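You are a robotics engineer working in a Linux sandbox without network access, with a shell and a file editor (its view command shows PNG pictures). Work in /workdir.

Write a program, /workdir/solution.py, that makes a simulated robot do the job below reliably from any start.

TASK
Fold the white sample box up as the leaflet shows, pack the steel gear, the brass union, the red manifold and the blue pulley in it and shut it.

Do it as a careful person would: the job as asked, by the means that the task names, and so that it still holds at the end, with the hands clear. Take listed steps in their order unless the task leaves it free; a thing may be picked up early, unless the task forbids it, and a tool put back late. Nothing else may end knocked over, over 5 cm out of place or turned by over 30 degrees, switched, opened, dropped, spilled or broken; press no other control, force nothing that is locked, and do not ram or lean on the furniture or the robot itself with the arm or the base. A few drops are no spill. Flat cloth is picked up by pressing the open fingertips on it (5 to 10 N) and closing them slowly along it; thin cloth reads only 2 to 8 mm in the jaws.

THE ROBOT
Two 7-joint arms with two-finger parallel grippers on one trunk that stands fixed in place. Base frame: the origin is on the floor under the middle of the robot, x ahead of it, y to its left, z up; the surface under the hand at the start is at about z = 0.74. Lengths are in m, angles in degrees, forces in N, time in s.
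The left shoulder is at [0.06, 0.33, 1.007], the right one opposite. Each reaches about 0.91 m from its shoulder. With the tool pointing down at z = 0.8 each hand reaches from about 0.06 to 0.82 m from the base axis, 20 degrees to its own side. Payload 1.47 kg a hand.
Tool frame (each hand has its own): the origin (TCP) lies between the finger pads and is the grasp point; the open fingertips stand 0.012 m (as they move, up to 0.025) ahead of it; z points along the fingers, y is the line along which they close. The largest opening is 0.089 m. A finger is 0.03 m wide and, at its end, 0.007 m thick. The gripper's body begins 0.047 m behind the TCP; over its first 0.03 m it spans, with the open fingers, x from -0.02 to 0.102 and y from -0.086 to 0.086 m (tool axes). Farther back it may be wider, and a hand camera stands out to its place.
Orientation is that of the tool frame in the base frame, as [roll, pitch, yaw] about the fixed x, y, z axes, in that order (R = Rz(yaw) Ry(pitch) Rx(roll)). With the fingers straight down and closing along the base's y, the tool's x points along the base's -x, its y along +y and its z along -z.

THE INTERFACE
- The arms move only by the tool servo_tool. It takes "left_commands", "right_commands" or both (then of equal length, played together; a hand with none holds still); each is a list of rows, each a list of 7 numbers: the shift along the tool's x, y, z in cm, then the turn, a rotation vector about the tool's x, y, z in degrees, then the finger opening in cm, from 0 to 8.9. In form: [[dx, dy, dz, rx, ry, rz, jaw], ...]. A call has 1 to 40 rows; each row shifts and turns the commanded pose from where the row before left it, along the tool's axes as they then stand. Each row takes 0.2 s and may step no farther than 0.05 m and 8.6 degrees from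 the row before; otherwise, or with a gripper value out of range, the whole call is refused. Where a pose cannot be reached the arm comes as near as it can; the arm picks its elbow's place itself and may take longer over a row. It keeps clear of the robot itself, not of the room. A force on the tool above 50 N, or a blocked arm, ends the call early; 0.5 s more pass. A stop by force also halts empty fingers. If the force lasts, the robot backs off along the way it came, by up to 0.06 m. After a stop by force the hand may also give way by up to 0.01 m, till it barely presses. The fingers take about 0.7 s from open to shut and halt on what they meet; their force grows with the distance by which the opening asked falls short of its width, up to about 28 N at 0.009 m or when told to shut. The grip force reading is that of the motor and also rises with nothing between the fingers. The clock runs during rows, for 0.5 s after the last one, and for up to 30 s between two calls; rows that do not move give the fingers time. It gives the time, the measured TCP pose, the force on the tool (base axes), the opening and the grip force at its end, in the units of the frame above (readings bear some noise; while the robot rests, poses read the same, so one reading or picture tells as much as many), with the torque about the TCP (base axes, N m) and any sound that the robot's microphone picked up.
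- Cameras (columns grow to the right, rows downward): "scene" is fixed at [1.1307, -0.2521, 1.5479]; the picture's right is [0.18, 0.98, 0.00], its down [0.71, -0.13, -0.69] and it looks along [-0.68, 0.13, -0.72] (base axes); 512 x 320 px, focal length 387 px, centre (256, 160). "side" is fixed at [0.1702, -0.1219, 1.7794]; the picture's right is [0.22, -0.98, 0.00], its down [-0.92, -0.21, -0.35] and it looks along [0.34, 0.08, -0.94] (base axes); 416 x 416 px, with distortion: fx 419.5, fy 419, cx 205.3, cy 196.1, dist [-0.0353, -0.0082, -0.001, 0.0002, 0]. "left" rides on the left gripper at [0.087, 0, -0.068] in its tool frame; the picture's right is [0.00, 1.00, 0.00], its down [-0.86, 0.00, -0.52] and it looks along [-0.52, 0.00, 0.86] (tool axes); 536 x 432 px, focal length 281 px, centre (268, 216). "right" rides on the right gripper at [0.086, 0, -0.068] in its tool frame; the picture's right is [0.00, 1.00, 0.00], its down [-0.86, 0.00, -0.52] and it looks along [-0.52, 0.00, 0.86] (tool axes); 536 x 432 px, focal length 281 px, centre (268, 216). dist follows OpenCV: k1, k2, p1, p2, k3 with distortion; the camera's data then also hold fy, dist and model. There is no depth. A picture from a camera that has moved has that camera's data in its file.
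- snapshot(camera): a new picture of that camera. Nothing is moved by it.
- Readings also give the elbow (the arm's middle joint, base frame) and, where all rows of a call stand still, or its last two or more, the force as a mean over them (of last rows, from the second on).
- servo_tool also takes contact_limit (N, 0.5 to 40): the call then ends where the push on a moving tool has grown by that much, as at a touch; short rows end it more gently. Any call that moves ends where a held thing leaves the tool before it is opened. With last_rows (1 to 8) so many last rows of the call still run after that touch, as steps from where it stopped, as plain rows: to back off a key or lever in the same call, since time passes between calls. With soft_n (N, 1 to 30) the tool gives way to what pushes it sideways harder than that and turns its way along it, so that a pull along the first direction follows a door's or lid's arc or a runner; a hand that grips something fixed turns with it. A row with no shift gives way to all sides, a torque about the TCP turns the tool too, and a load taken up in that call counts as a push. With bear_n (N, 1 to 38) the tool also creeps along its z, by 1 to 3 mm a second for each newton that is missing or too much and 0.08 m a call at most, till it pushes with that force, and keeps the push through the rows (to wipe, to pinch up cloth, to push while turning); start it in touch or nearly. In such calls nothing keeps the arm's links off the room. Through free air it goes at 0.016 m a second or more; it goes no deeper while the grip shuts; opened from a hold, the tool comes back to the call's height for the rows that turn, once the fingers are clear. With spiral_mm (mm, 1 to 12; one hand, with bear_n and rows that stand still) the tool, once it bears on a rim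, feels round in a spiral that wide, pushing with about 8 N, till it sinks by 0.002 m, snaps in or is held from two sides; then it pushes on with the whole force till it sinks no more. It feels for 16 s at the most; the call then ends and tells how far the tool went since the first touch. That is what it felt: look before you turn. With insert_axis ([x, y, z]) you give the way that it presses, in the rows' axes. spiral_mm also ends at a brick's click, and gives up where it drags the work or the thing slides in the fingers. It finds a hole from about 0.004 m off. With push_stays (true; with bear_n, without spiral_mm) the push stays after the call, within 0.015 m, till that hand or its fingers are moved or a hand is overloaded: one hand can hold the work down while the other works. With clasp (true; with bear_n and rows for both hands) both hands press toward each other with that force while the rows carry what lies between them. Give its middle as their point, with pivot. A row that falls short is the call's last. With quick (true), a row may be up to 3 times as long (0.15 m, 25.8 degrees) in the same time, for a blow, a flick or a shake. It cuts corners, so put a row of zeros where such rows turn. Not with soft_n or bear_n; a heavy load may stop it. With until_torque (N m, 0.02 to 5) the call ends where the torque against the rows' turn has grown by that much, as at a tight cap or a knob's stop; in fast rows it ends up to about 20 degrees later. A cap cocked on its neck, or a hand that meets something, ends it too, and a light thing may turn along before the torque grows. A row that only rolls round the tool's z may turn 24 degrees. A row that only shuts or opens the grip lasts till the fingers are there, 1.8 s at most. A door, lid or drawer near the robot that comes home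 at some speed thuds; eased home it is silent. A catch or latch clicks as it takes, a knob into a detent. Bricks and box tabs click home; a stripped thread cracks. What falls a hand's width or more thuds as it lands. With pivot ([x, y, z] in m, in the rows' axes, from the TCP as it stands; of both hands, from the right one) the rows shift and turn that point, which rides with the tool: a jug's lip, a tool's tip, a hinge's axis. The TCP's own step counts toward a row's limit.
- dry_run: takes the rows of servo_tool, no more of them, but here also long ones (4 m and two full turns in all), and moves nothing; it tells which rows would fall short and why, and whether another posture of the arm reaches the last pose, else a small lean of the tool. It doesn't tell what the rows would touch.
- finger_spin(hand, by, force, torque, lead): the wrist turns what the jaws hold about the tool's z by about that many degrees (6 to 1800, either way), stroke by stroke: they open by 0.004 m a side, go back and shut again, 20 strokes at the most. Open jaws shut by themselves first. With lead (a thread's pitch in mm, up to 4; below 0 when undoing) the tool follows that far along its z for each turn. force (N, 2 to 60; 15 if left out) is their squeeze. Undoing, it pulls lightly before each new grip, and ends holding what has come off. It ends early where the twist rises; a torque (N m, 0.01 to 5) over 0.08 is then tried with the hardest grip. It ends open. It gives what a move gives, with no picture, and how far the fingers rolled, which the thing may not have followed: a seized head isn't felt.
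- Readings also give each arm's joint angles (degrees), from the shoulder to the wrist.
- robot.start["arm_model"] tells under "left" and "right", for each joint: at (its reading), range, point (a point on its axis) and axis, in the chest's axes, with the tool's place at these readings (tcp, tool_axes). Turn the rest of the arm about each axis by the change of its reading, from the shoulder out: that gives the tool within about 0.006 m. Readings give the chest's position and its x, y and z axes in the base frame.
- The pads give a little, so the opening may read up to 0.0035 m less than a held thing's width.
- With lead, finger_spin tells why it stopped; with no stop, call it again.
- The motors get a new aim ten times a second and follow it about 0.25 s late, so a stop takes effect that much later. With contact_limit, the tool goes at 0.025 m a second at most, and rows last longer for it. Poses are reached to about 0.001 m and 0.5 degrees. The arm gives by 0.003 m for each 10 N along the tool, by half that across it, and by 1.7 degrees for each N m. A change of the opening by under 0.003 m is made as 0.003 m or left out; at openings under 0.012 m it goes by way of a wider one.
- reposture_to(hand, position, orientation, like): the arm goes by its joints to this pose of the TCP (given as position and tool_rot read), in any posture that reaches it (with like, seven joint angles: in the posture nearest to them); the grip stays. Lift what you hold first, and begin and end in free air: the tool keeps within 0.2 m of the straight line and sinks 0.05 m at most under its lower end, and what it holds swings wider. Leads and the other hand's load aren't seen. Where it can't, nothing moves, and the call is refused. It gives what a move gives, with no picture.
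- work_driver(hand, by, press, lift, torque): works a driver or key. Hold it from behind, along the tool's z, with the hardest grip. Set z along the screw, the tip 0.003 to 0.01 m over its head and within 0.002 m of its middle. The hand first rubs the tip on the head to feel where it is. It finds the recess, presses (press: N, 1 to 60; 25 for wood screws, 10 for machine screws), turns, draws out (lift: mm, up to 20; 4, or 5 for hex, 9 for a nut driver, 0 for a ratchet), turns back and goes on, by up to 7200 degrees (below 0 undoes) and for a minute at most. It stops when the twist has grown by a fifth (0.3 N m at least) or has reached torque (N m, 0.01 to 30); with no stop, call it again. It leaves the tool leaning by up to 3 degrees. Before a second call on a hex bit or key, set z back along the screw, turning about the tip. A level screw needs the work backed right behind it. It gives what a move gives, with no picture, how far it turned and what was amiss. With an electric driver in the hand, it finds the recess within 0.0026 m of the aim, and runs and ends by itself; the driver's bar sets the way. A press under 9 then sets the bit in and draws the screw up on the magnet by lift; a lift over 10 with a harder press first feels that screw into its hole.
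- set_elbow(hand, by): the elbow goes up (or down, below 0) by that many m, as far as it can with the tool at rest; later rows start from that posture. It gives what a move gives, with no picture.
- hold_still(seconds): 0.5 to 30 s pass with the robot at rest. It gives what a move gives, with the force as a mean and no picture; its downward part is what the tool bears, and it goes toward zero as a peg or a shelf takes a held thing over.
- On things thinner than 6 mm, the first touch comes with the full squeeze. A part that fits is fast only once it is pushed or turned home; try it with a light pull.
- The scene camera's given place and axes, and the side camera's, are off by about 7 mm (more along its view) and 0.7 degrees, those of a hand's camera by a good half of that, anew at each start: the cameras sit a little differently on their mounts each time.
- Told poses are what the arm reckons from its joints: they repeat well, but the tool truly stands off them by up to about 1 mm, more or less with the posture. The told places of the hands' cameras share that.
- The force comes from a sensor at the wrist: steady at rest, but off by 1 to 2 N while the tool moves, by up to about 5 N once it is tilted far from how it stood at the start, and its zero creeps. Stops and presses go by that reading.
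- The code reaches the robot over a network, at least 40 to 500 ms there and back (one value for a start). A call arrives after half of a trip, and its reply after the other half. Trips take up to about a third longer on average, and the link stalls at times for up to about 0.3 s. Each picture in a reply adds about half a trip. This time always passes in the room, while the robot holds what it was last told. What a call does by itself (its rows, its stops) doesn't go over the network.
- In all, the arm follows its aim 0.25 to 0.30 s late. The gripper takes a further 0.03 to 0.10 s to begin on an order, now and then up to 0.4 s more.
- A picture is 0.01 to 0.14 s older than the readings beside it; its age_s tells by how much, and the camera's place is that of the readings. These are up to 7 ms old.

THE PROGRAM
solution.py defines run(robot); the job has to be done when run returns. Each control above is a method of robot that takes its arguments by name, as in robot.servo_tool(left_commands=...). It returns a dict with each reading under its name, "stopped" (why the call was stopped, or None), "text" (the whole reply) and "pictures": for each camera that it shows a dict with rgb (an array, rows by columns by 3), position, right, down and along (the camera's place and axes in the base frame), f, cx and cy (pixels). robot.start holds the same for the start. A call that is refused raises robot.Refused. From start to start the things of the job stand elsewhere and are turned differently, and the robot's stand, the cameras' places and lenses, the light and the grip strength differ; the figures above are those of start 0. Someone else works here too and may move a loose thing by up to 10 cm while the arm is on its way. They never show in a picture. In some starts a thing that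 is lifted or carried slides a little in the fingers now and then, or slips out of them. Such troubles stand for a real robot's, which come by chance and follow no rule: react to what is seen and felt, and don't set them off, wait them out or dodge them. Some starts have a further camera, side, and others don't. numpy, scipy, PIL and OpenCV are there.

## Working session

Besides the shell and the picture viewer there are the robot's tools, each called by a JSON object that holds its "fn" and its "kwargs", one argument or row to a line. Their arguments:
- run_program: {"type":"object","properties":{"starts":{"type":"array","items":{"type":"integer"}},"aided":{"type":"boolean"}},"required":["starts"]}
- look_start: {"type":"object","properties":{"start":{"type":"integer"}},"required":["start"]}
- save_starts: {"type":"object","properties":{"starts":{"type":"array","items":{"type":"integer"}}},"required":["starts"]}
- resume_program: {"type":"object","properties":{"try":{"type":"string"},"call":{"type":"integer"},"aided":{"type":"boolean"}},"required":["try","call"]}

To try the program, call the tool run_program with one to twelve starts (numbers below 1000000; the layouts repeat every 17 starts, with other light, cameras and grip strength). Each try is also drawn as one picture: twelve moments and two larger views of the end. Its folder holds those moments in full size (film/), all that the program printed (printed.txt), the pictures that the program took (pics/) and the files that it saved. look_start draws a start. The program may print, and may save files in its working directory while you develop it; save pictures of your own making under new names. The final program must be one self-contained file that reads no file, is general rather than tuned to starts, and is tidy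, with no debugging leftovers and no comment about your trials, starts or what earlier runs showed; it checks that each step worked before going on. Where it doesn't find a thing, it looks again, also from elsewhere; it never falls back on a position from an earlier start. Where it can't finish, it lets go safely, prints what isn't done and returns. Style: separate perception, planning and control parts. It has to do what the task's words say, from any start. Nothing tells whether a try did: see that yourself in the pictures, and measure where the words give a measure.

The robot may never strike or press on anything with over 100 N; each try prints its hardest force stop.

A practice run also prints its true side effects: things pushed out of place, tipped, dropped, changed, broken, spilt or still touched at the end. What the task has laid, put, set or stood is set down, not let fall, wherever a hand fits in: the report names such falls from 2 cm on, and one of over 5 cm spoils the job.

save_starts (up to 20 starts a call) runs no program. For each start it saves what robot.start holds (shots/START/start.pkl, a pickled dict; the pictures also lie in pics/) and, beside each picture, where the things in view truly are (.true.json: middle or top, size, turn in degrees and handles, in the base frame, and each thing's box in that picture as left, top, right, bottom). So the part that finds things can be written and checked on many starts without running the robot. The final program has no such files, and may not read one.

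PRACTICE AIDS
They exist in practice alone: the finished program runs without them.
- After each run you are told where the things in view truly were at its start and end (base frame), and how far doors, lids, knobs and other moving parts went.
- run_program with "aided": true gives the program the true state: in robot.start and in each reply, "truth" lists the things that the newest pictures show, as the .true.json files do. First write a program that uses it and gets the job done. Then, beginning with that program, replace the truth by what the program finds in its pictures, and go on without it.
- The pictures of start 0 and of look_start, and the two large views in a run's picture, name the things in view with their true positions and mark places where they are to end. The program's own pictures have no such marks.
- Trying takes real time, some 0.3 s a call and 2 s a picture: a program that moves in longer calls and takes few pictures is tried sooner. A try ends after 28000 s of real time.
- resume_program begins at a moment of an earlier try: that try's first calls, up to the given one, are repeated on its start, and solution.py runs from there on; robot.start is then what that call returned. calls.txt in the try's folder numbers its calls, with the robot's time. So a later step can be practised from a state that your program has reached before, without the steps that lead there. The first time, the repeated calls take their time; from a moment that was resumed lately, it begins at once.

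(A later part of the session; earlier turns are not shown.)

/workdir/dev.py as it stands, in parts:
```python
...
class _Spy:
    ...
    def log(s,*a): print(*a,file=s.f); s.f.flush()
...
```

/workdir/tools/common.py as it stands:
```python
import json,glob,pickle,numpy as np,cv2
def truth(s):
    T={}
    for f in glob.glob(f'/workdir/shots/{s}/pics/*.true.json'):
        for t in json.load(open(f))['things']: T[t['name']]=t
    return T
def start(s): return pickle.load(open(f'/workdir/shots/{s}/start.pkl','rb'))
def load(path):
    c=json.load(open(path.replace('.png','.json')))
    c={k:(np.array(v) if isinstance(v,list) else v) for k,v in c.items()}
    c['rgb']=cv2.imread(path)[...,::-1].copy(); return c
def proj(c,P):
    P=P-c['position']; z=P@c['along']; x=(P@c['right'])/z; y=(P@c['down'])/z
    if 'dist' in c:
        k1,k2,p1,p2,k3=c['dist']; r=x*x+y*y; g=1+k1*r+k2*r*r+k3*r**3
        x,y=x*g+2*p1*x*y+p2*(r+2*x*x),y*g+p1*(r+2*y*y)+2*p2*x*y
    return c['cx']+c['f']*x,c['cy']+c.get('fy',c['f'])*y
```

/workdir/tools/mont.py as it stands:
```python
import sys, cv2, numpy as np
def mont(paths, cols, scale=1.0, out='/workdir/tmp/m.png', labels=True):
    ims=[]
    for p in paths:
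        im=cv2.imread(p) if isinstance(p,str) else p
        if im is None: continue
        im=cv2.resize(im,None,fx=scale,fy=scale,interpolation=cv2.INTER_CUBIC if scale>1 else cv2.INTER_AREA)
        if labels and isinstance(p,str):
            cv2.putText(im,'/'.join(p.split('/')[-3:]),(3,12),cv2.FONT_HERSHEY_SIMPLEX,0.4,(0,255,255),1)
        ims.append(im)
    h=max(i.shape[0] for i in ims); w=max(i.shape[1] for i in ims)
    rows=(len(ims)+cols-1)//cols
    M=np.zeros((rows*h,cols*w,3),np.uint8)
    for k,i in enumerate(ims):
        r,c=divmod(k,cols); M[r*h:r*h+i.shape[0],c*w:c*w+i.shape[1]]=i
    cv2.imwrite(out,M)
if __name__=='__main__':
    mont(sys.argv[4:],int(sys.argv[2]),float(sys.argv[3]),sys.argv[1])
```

View /workdir/runs/050_start17/film.png

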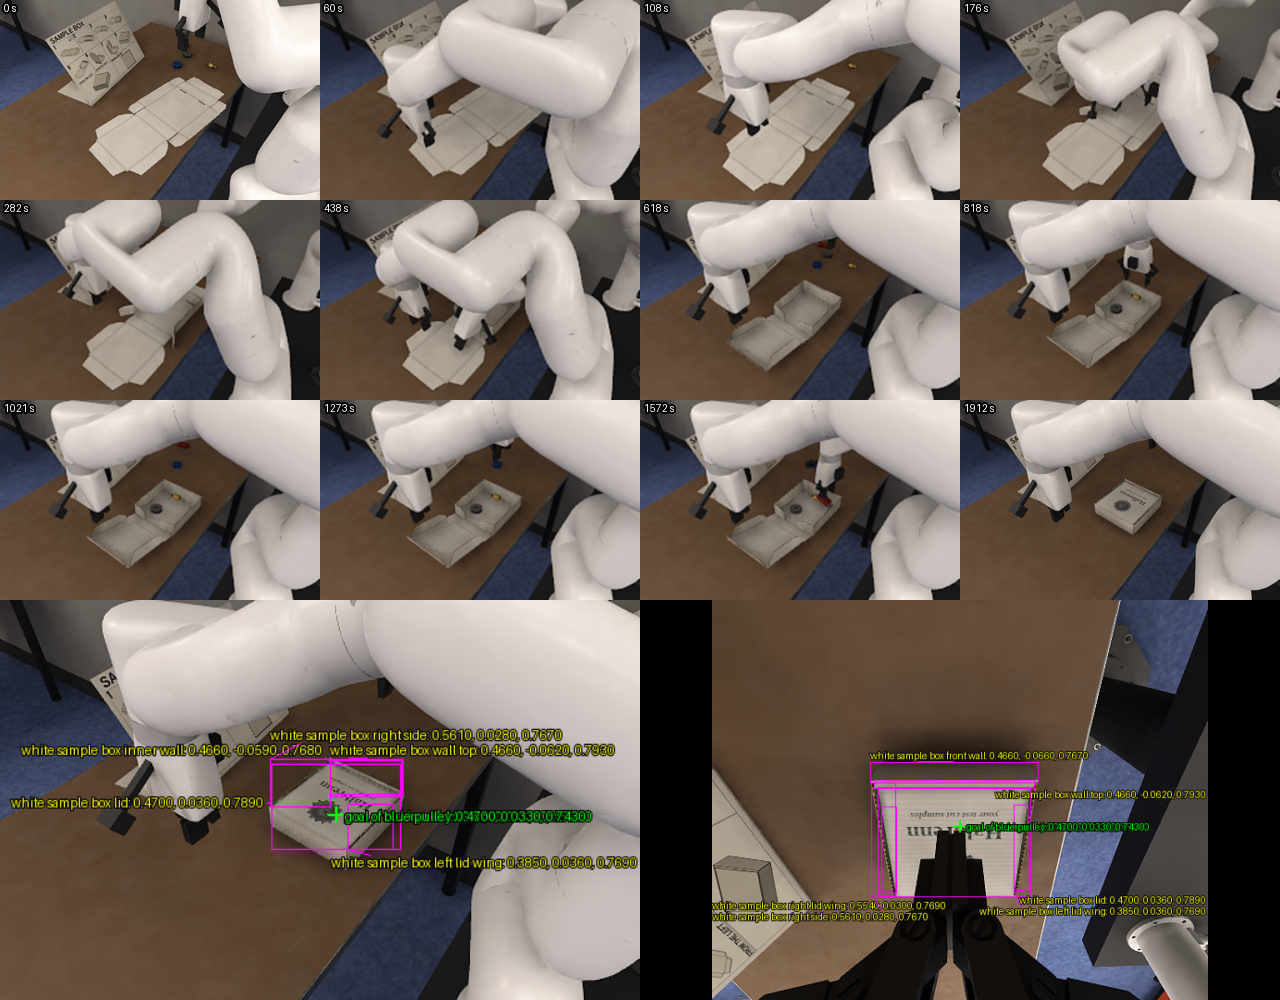

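```bash
cd /workdir && sed -n 495,545p runs/050_start19/log.txt | cut -c1-220 | sed -E 's/ [a-zA-Z]+[~=]-?[0-9]+//g'; ls runs/050_start19/pics | grep png | tail -100 | tr '\n' ' '
```

```text
429 snap right
   bare 0.05 coloured 0.85 steel gear
430 883 reach_down<pick_up  |r [158.5 -395.8 9.6] F[0.1 -0.2 0.7] w73 o29 s75 | 509 -8 1.0 
431 885 grip<pick_up  |r [158.4 -395.7 4.1] F[-0.5 -0.1 1.1] w47 o29 s75 | 509 -8 1.0 
432 886 pick_up<carry  |r [158.2 -395.8 36.4] F[0.1 0.3 -1.9] w47 o29 s78 | 509 -8 1.0 
## INJECT steel gear -0.078
433 894 travel<set_down  |r [-1.8 -78.9 74.3] F[0.1 -0.1 -1.1] w47 o136 s63 | 509 -8 1.0 
434 895 grip<set_down  |r [-1.6 -79.1 76.4] F[-0.2 0.0 0.8] w57 o136 s63 | 509 -8 1.0 
## steel gear: injected slip
435 896 grip<release  |r [-1.7 -79.2 78.3] F[-0.1 -0.3 0.7] w66 o136 s63 | 509 -8 1.0 
436 897 withdraw<withdraw  |r [-2.4 -79.4 130.0] F[0.2 -0.2 0.6] w66 o122 s66 | 509 -8 1.0 
437 902 travel<views_from  |l [2.5 321.6 218.0] F[-0.0 -0.2 0.1] w0 o0 s61 |r [-3.2 -144.6 218.2] F[0.5 0.3 0.7] w0 o81 s64 | 509 -8 1.0 fBE~
438 snap left
439 snap right
   agreement 0.89
## look 507 -10 0.1 err -2.3 -1.7 -0.9 FW 90/90 WT 90/82 IW 90/98 BW 21/~21 L -3/-1 F 51/55 fS 90/~89 fW 95/97 fBE 80/~82 fFE 90/90 NS 90/90 NW 94/96 NBE 84/~85 NFE 90/90
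440 910 travel<views_from  |r [-5.4 -198.3 297.3] F[0.2 0.1 0.6] w0 o61 s76 | 509 -8 1.0 
441 snap right
## parts union [-2.2, -1.3] -0 fit 0.81; manifold [-1.5, -0.5] -1 fit 0.91; pulley [-2.4, -1.4] 0 fit 0.91;
442 918 travel<views_from  |r [-3.0 -45.3 217.8] F[-0.0 -0.3 0.9] w0 o132 s56 | 509 -8 1.0 
443 snap right
## parts union [-2.2, -1.3] -0 fit 0.81; manifold [-1.5, -0.5] -1 fit 0.91; pulley [-2.4, -1.4] 0 fit 0.91;
444 926 travel<views_from  |r [134.5 -141.2 297.6] F[0.3 0.2 0.8] w0 o110 s63 | 509 -8 1.0 
445 snap right
## parts union [-2.1, -0.8] 2 fit 0.77; manifold [-2.2, -0.1] -1 fit 0.90; pulley [-2.4, -1.4] 0 fit 0.91;
446 934 travel<views_from  |r [-85.7 -219.3 298.3] F[-0.0 -0.2 0.9] w0 o81 s61 | 509 -8 1.0 
447 snap right
## parts union [-2.1, -0.8] 2 fit 0.77; manifold [-0.8, -2.7] -0 fit 0.90; pulley [-2.4, -1.4] 0 fit 0.91;
448 940 travel<views_from  |r [106.3 -259.0 296.5] F[0.3 0.3 1.0] w0 o35 s82 | 509 -8 1.0 
449 snap right
## parts union [-1.3, -0.2] -0 fit 0.73; manifold [-1.4, -0.9] -0 fit 0.92; pulley [-1.7, -2.1] 0 fit 0.95;
450 945 travel<views_from  |r [-106.4 -237.0 238.6] F[0.4 -0.2 0.7] w0 o70 s48 | 509 -8 1.0 
451 snap right
## parts union [-2.1, -0.5] 0 fit 0.83; manifold [-1.2, 0.4] -0 fit 0.90; pulley [-1.7, -2.1] 0 fit 0.95;
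## packing the parts: the steel gear is not to be seen
452 953 travel<views_from  |l [2.8 321.3 217.5] F[0.2 -0.3 0.2] w0 o0 s61 |r [-4.6 -144.8 217.5] F[0.4 0.4 0.4] w0 o77 s63 | 509 -8 1.0
453 snap left
454 snap right
   agreement 0.89
## look 507 -10 0.1 err -2.1 -1.5 -0.9 FW 90/90 WT 90/82 IW 90/98 BW 21/~21 L -3/-1 F 51/55 fS 90/~89 fW 96/97 fBE 80/~82 fFE 90/90 NS 90/90 NW 94/96 NBE 84/~85 NFE 90/90
455 956 travel<views_from  |r [-2.9 -44.7 217.6] F[-0.2 0.1 0.4] w0 o105 s50 | 509 -8 1.0 
456 snap right
## parts union [-2.1, -0.5] 0 fit 0.83; manifold [-1.2, 0.4] -0 fit 0.90; pulley [-1.7, -2.1] 0 fit 0.95;
457 964 travel<views_from  |r [-4.5 -198.2 297.8] F[0.1 -0.2 0.5] w0 o67 s76 | 509 -8 1.0 
458 snap right
## parts union [-2.3, -1.5] 0 fit 0.80; manifold [-1.4, -0.3] 0 fit 0.94; pulley [-2.6, -1.2] 0 fit 0.90;
459 972 travel<views_from  |r [-4.2 -45.0 218.5] F[-0.0 -0.1 0.5] w0 o115 s53 | 509 -8 1.0 
460 snap right
## parts union [-2.3, -1.5] 0 fit 0.80; manifold [-1.4, -0.3] 0 fit 0.94; pulley [-2.6, -1.2] 0 fit 0.90;
461 980 travel<views_from  |r [135.5 -140.9 296.6] F[-0.2 -0.1 0.4] w0 o89 s61 | 509 -8 1.0 
462 snap right
542_right.png 544_right.png 547_left.png 548_right.png 550_right.png 552_right.png 555_right.png 557_right.png 564_right.png 566_right.png 568_left.png 569_right.png 571_right.png 573_right.png 575_right.png 578_right.png 582_right.png 584_right.png 586_right.png 588_right.png 590_right.png 592_right.png 594_right.png 596_right.png 598_right.png 602_right.png 605_right.png 607_right.png 610_left.png 611_right.png 613_right.png 615_right.png 617_right.png 621_right.png 623_right.png 625_right.png 628_left.png 629_right.png 631_right.png 633_right.png 635_right.png 637_right.png 639_right.png 643_right.png 645_right.png 647_right.png 649_right.png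 651_right.png 653_right.png 655_right.png 658_right.png 660_right.png 667_right.png 669_right.png 672_left.png 673_right.png 675_right.png 677_right.png 679_right.png 681_right.png 686_right.png 688_right.png 690_left.png 691_right.png 693_right.png 695_right.png 697_right.png 699_right.png 701_right.png 703_right.png 705_right.png 707_right.png 709_right.png 711_right.png 713_right.png 716_right.png 718_right.png 723_right.png 725_right.png 727_right.png 730_left.png 731_right.png 733_right.png 735_right.png 737_right.png 741_right.png 744_right.png 746_right.png 748_left.png 749_right.png 751_right.png 753_right.png 755_right.png 757_right.png 759_right.png 763_right.png 765_right.png 767_right.png 769_right.png 771_right.png 
```

```bash
cd /workdir && sed -n 225,277p src/0_geometry.py; sed -n 1,62p src/1_perception.py
```

```text
    def __init__(self, frame, angles=None):
        self.frame = frame
        self.angles = dict(dict.fromkeys(PANELS, 0.0), **(angles or {}))

    def placed(self, frame):
        return Box(frame, self.angles)

    def folded(self, angles):
        return Box(self.frame, dict(self.angles, **angles))

    def is_locked(self):
        return LOCKED.items() <= self.angles.items()

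    def holds(self, point):
        """Whether the point lies over the box's bottom."""
        return np.abs(self.frame.local(point)[:2]).max() < 0.09

    def placements(self):
        """For each panel the rotation and shift from the cutting pattern to the base frame."""
        found = {None: (self.frame.R, self.frame.origin)}
        for name, panel in PANELS.items():
            R, shift = found[panel.parent]
            fold = turn((panel.outward[1], -panel.outward[0], 0), self.angles[name])
            found[name] = (R @ fold, shift + R @ (panel.hinge - fold @ panel.hinge))
        del found[None]
        return found

    def rim(self):
        """Points along the edges of all panels, in the base frame."""
        return np.vstack([(RIMS[name][0] + Z * CARD / 2) @ R.T + shift
                          for name, (R, shift) in self.placements().items()])


def upright(radius, *heights):
    return np.array([level(a) * radius + Z * z for a in range(0, 360, 20) for z in heights])


def lying(radius, length, sides, height):
    return np.array([(x, radius * cos(a), height + radius * sin(a))
                     for a in np.arange(sides) * 360 / sides for x in (-length / 2, length / 2)])


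# Each part as it lies: length, width and height, whether it is round, its place in the box, the convex
# pieces that show its colour, and how well a patch of that colour has to fit them.
Kind = namedtuple('Kind', 'size is_round place pieces least_fit')
KINDS = {
    'steel gear': Kind(vec(0.047, 0.047, 0.016), True, (0.036, 0.033), [upright(0.0225, 0.013, 0.016)], 0.72),
    'brass union': Kind(vec(0.052, 0.025, 0.022), False, (-0.036, -0.035),
                        [lying(0.0125, 0.025, 6, 0.011), lying(0.006, 0.052, 12, 0.011)], 0.45),
    'red manifold': Kind(vec(0.060, 0.030, 0.018), False, (0.036, -0.035),
                         [corners((-0.03, -0.015, 0), (0.03, 0.015, 0.018))], 0.45),
    'blue pulley': Kind(vec(0.045, 0.045, 0.018), True, (-0.036, 0.033), [upright(0.0225, 0, 0.018)], 0.45)}


# =============================================================================
# Perception
# =============================================================================

def fill(shape, polygons):
    """A mask of polygons given in pixels."""
    mask = np.zeros(shape, np.uint8)
    for polygon in polygons:
        cv2.fillPoly(mask, [np.round(np.clip(polygon, -4000, 4000) * 16).astype(np.int32)], 1, shift=4)
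    return mask


def hull(pixels):
    return cv2.convexHull(pixels.astype(np.float32))[:, 0]


def disc(radius):
    return cv2.getStructuringElement(cv2.MORPH_ELLIPSE, (2 * radius + 1, 2 * radius + 1))


def pick(image, pixels):
    """The image's values at the nearest pixels; zero outside it."""
    u, v = np.round(pixels[..., 0]).astype(int), np.round(pixels[..., 1]).astype(int)
    inside = (u >= 0) & (v >= 0) & (u < image.shape[1]) & (v < image.shape[0])
    return image[v * inside, u * inside] * inside


class Lens:
    """What is learnt about one hand camera: how it sits on its mount, and the table's colour in it."""

    def __init__(self):
        self.mount = np.zeros(6)
        self.table_colour = None

    def learn_colour(self, rgb):
        """The table is the warmest large area in a picture."""
        colours = cv2.GaussianBlur(rgb, (0, 0), 2).reshape(-1, 3)
        colours = colours[colours.max(axis=1) > 40]
        warmth = np.log(colours[:, 0] / colours[:, 2])
        self.table_colour = np.median(colours[abs(warmth - np.percentile(warmth, 90)) < 0.12], axis=0)


class View:
    """One picture of a hand camera, with colours taken relative to the table's."""

    def __init__(self, picture, lens, jaw):
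        self.lens = lens
        self.told_position = np.array(picture['position'], float)
        self.told_axes = np.array([picture[key] for key in ('right', 'down', 'along')], float)
        self.focal = vec(picture['f'], picture.get('fy', picture['f']))
        self.centre = vec(picture['cx'], picture['cy']) - 0.5
        rgb = picture['rgb'].astype(np.float32) + 1
        if picture.get('dist') is not None:
            matrix = vec((self.focal[0], 0, self.centre[0]), (0, self.focal[1], self.centre[1]), (0, 0, 1))
            rgb = np.maximum(cv2.undistort(rgb, matrix, np.array(picture['dist'], float)), 1)
        if lens.table_colour is None:
            lens.learn_colour(rgb)
        self.shape = rgb.shape[:2]
        red, green, blue = cv2.split(cv2.GaussianBlur(rgb / lens.table_colour, (0, 0), 0.7))
        self.brightness = red
```

```bash
cd /workdir && for s in 19 30 39; do awk '/INJECT/{f=1} f&&/snap right/{print $1; n++; if(n>=8) exit}' runs/050_start$s/log.txt | tr '\n' ' '; echo; grep -c . runs/050_start$s/calls.txt; done; grep -n "" runs/050_start19/calls.txt | sed -n 490,505p | cut -c1-120; sed -n 62,80p src/1_perception.py
```

```text
439 441 443 445 447 449 451 454 
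709
367 369 371 373 375 377 379 381 
918
377 381 384 386 388 393 396 399 
691
490:490 1050.6 s snapshot
491:491 1051.9 s servo_tool
492:492 1059.3 s servo_tool
493:493 1059.5 s snapshot
494:494 1059.8 s snapshot
495:495 1067.0 s servo_tool
496:496 1067.2 s snapshot
497:497 1074.8 s servo_tool
498:498 1075.0 s snapshot
499:499 1082.7 s servo_tool
500:500 1082.9 s snapshot
501:501 1091.2 s servo_tool
502:502 1091.4 s snapshot
503:503 1093.0 s reposture_to
504:504 1095.1 s servo_tool
505:505 1096.6 s reposture_to
        self.brightness = red
        self.greenish, self.bluish = np.log(green / red), np.log(blue / red)
        # Nil on the table and the floor, however they are lit; high on the card.
        self.whiteness = np.clip(np.minimum(blue - red, 2 * red - 0.9 * blue), 0, None)
        white = (self.whiteness > 0.27 * red) & (red > 0.45)
        brown = (abs(self.greenish) < 0.12) & (abs(self.bluish) < 0.2)
        self.clear = self.beside_fingers(jaw, dark=(red < 0.9) & ~brown)
        self.card = (2 * white.astype(np.float32) - 1) * self.clear
        self.table = brown & self.clear

    def beside_fingers(self, jaw, dark):
        """Where the hand's own fingers do not hide the scene."""
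        axes = vec((0, 1, 0), (-0.857, 0, -0.515), (-0.515, 0, 0.857))
        seen = [(corners(*block) - CAMERA_ON_TOOL) @ axes.T for block in finger_blocks(jaw)]
        zone = fill(self.shape, [hull(c[:, :2] / c[:, 2:] * self.focal + self.centre) for c in seen])
        hidden = cv2.morphologyEx(cv2.dilate(zone, disc(25)) & dark, cv2.MORPH_OPEN, disc(3))
        return cv2.dilate(cv2.morphologyEx(hidden, cv2.MORPH_CLOSE, disc(6)), disc(4)) == 0

    def pixels_on_level(self, z):
```

```bash
cd /workdir && ls runs/050_start19/pics | grep png | awk -F_ '$1>=436 && $1<=470' | tr '\n' ' '; echo; ls runs/050_start30/pics | grep png | awk -F_ '$1>=364 && $1<=400' | tr '\n' ' '; echo;  ls runs/050_start39/pics | grep png | awk -F_ '$1>=374 && $1<=420' | tr '\n' ' '; sed -n 436,444p runs/050_start19/calls.txt; cat tools/dv.py | head -40
```

```text
436_right.png 439_left.png 440_right.png 443_left.png 444_right.png 458_left.png 459_right.png 461_right.png 466_right.png 
364_left.png 365_right.png 368_left.png 369_right.png 382_left.png 383_right.png 386_left.png 387_right.png 399_left.png 400_right.png 
374_left.png 375_right.png 378_left.png 379_right.png 391_left.png 392_right.png 395_left.png 396_right.png 408_left.png 409_right.png 411_right.png 414_right.png 436 897.4 s servo_tool
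437 902.1 s servo_tool
438 902.3 s snapshot
439 902.7 s snapshot
440 909.9 s servo_tool
441 910.1 s snapshot
442 917.6 s servo_tool
443 917.8 s snapshot
444 925.8 s servo_tool
import sys,time; sys.path[:0]=['/workdir/tools','/workdir/tmp']
from common import *; from prog import *; from mont import mont
np.set_printoptions(precision=2,suppress=True,linewidth=200)
def draw(v,rgb,box,k=2):
    im=np.ascontiguousarray(rgb[...,::-1]); im[~v.clear]//=2; im=cv2.resize(im,None,fx=k,fy=k,interpolation=cv2.INTER_CUBIC)
    e=outline_in(v,box); p=v.project(in_space(box,e)); o=edge_offsets(v,p,e.across,3)
    for q,d in zip(p,o): cv2.circle(im,tuple(np.round(((q+0.5)*k-0.5)*16).astype(int)),int(11*k),(0,200,0) if abs(d)<1 else (0,0,255),-1,cv2.LINE_AA,4)
    return im
def tmap(t):
    im=np.dstack([(t.room_distances<0)*255,(t.edge_distances>0)*120,(t.edge_distances>0)*160]).astype('u1'); return np.ascontiguousarray(im.transpose(1,0,2)[::-1,::-1])
def looks(run):
    """yields (look, previous look, [(view,rgb,path)])"""
    d=pickle.load(open(f'/workdir/runs/{run}/dev.pkl','rb')); pics=sorted(p for p in glob.glob(f'/workdir/runs/{run}/pics/*.png') if '/000_' not in p)
    pics.sort(key=lambda p:int(p.split('/')[-1].split('_')[0])); k=0; prev=None
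    for L in d['looks']:
        lens={}
        for h,(m,c) in L['lens'].items(): lens[h]=Lens(); lens[h].mount=m; lens[h].table_colour=c
        vs=[]
        for n,h,jaw in L['views']:
            c=load(pics[k]); assert h in pics[k]; vs.append((View(c,lens[h],jaw),c['rgb'],pics[k])); k+=1
        L['box']=Box(Frame(*L['frame']),L['angles']); yield L,prev,vs; prev=L
```

```bash
cd /workdir && cat > tools/pics_after.py <<'E'
import sys,glob,re
def pics(run):
    ps=sorted((p for p in glob.glob(f'/workdir/runs/{run}/pics/*.png') if '/000_' not in p),key=lambda p:int(p.split('/')[-1].split('_')[0]))
    ns=[int(l.split()[0]) for l in open(f'/workdir/runs/{run}/log.txt') if ' snap ' in l]
    assert len(ps)==len(ns),(len(ps),len(ns))
    return dict(zip(ns,ps))
if __name__=='__main__':
    d=pics(sys.argv[1]); print(*[p for n,p in d.items() if int(sys.argv[2])<=n<=int(sys.argv[3])])
E
tools/py tools/mont.py tmp/m.png 4 0.75 $(python3 tools/pics_after.py 050_start19 439 445) $(python3 tools/pics_after.py 050_start30 367 373) $(python3 tools/pics_after.py 050_start39 377 386)
```

```text
(no output)
```

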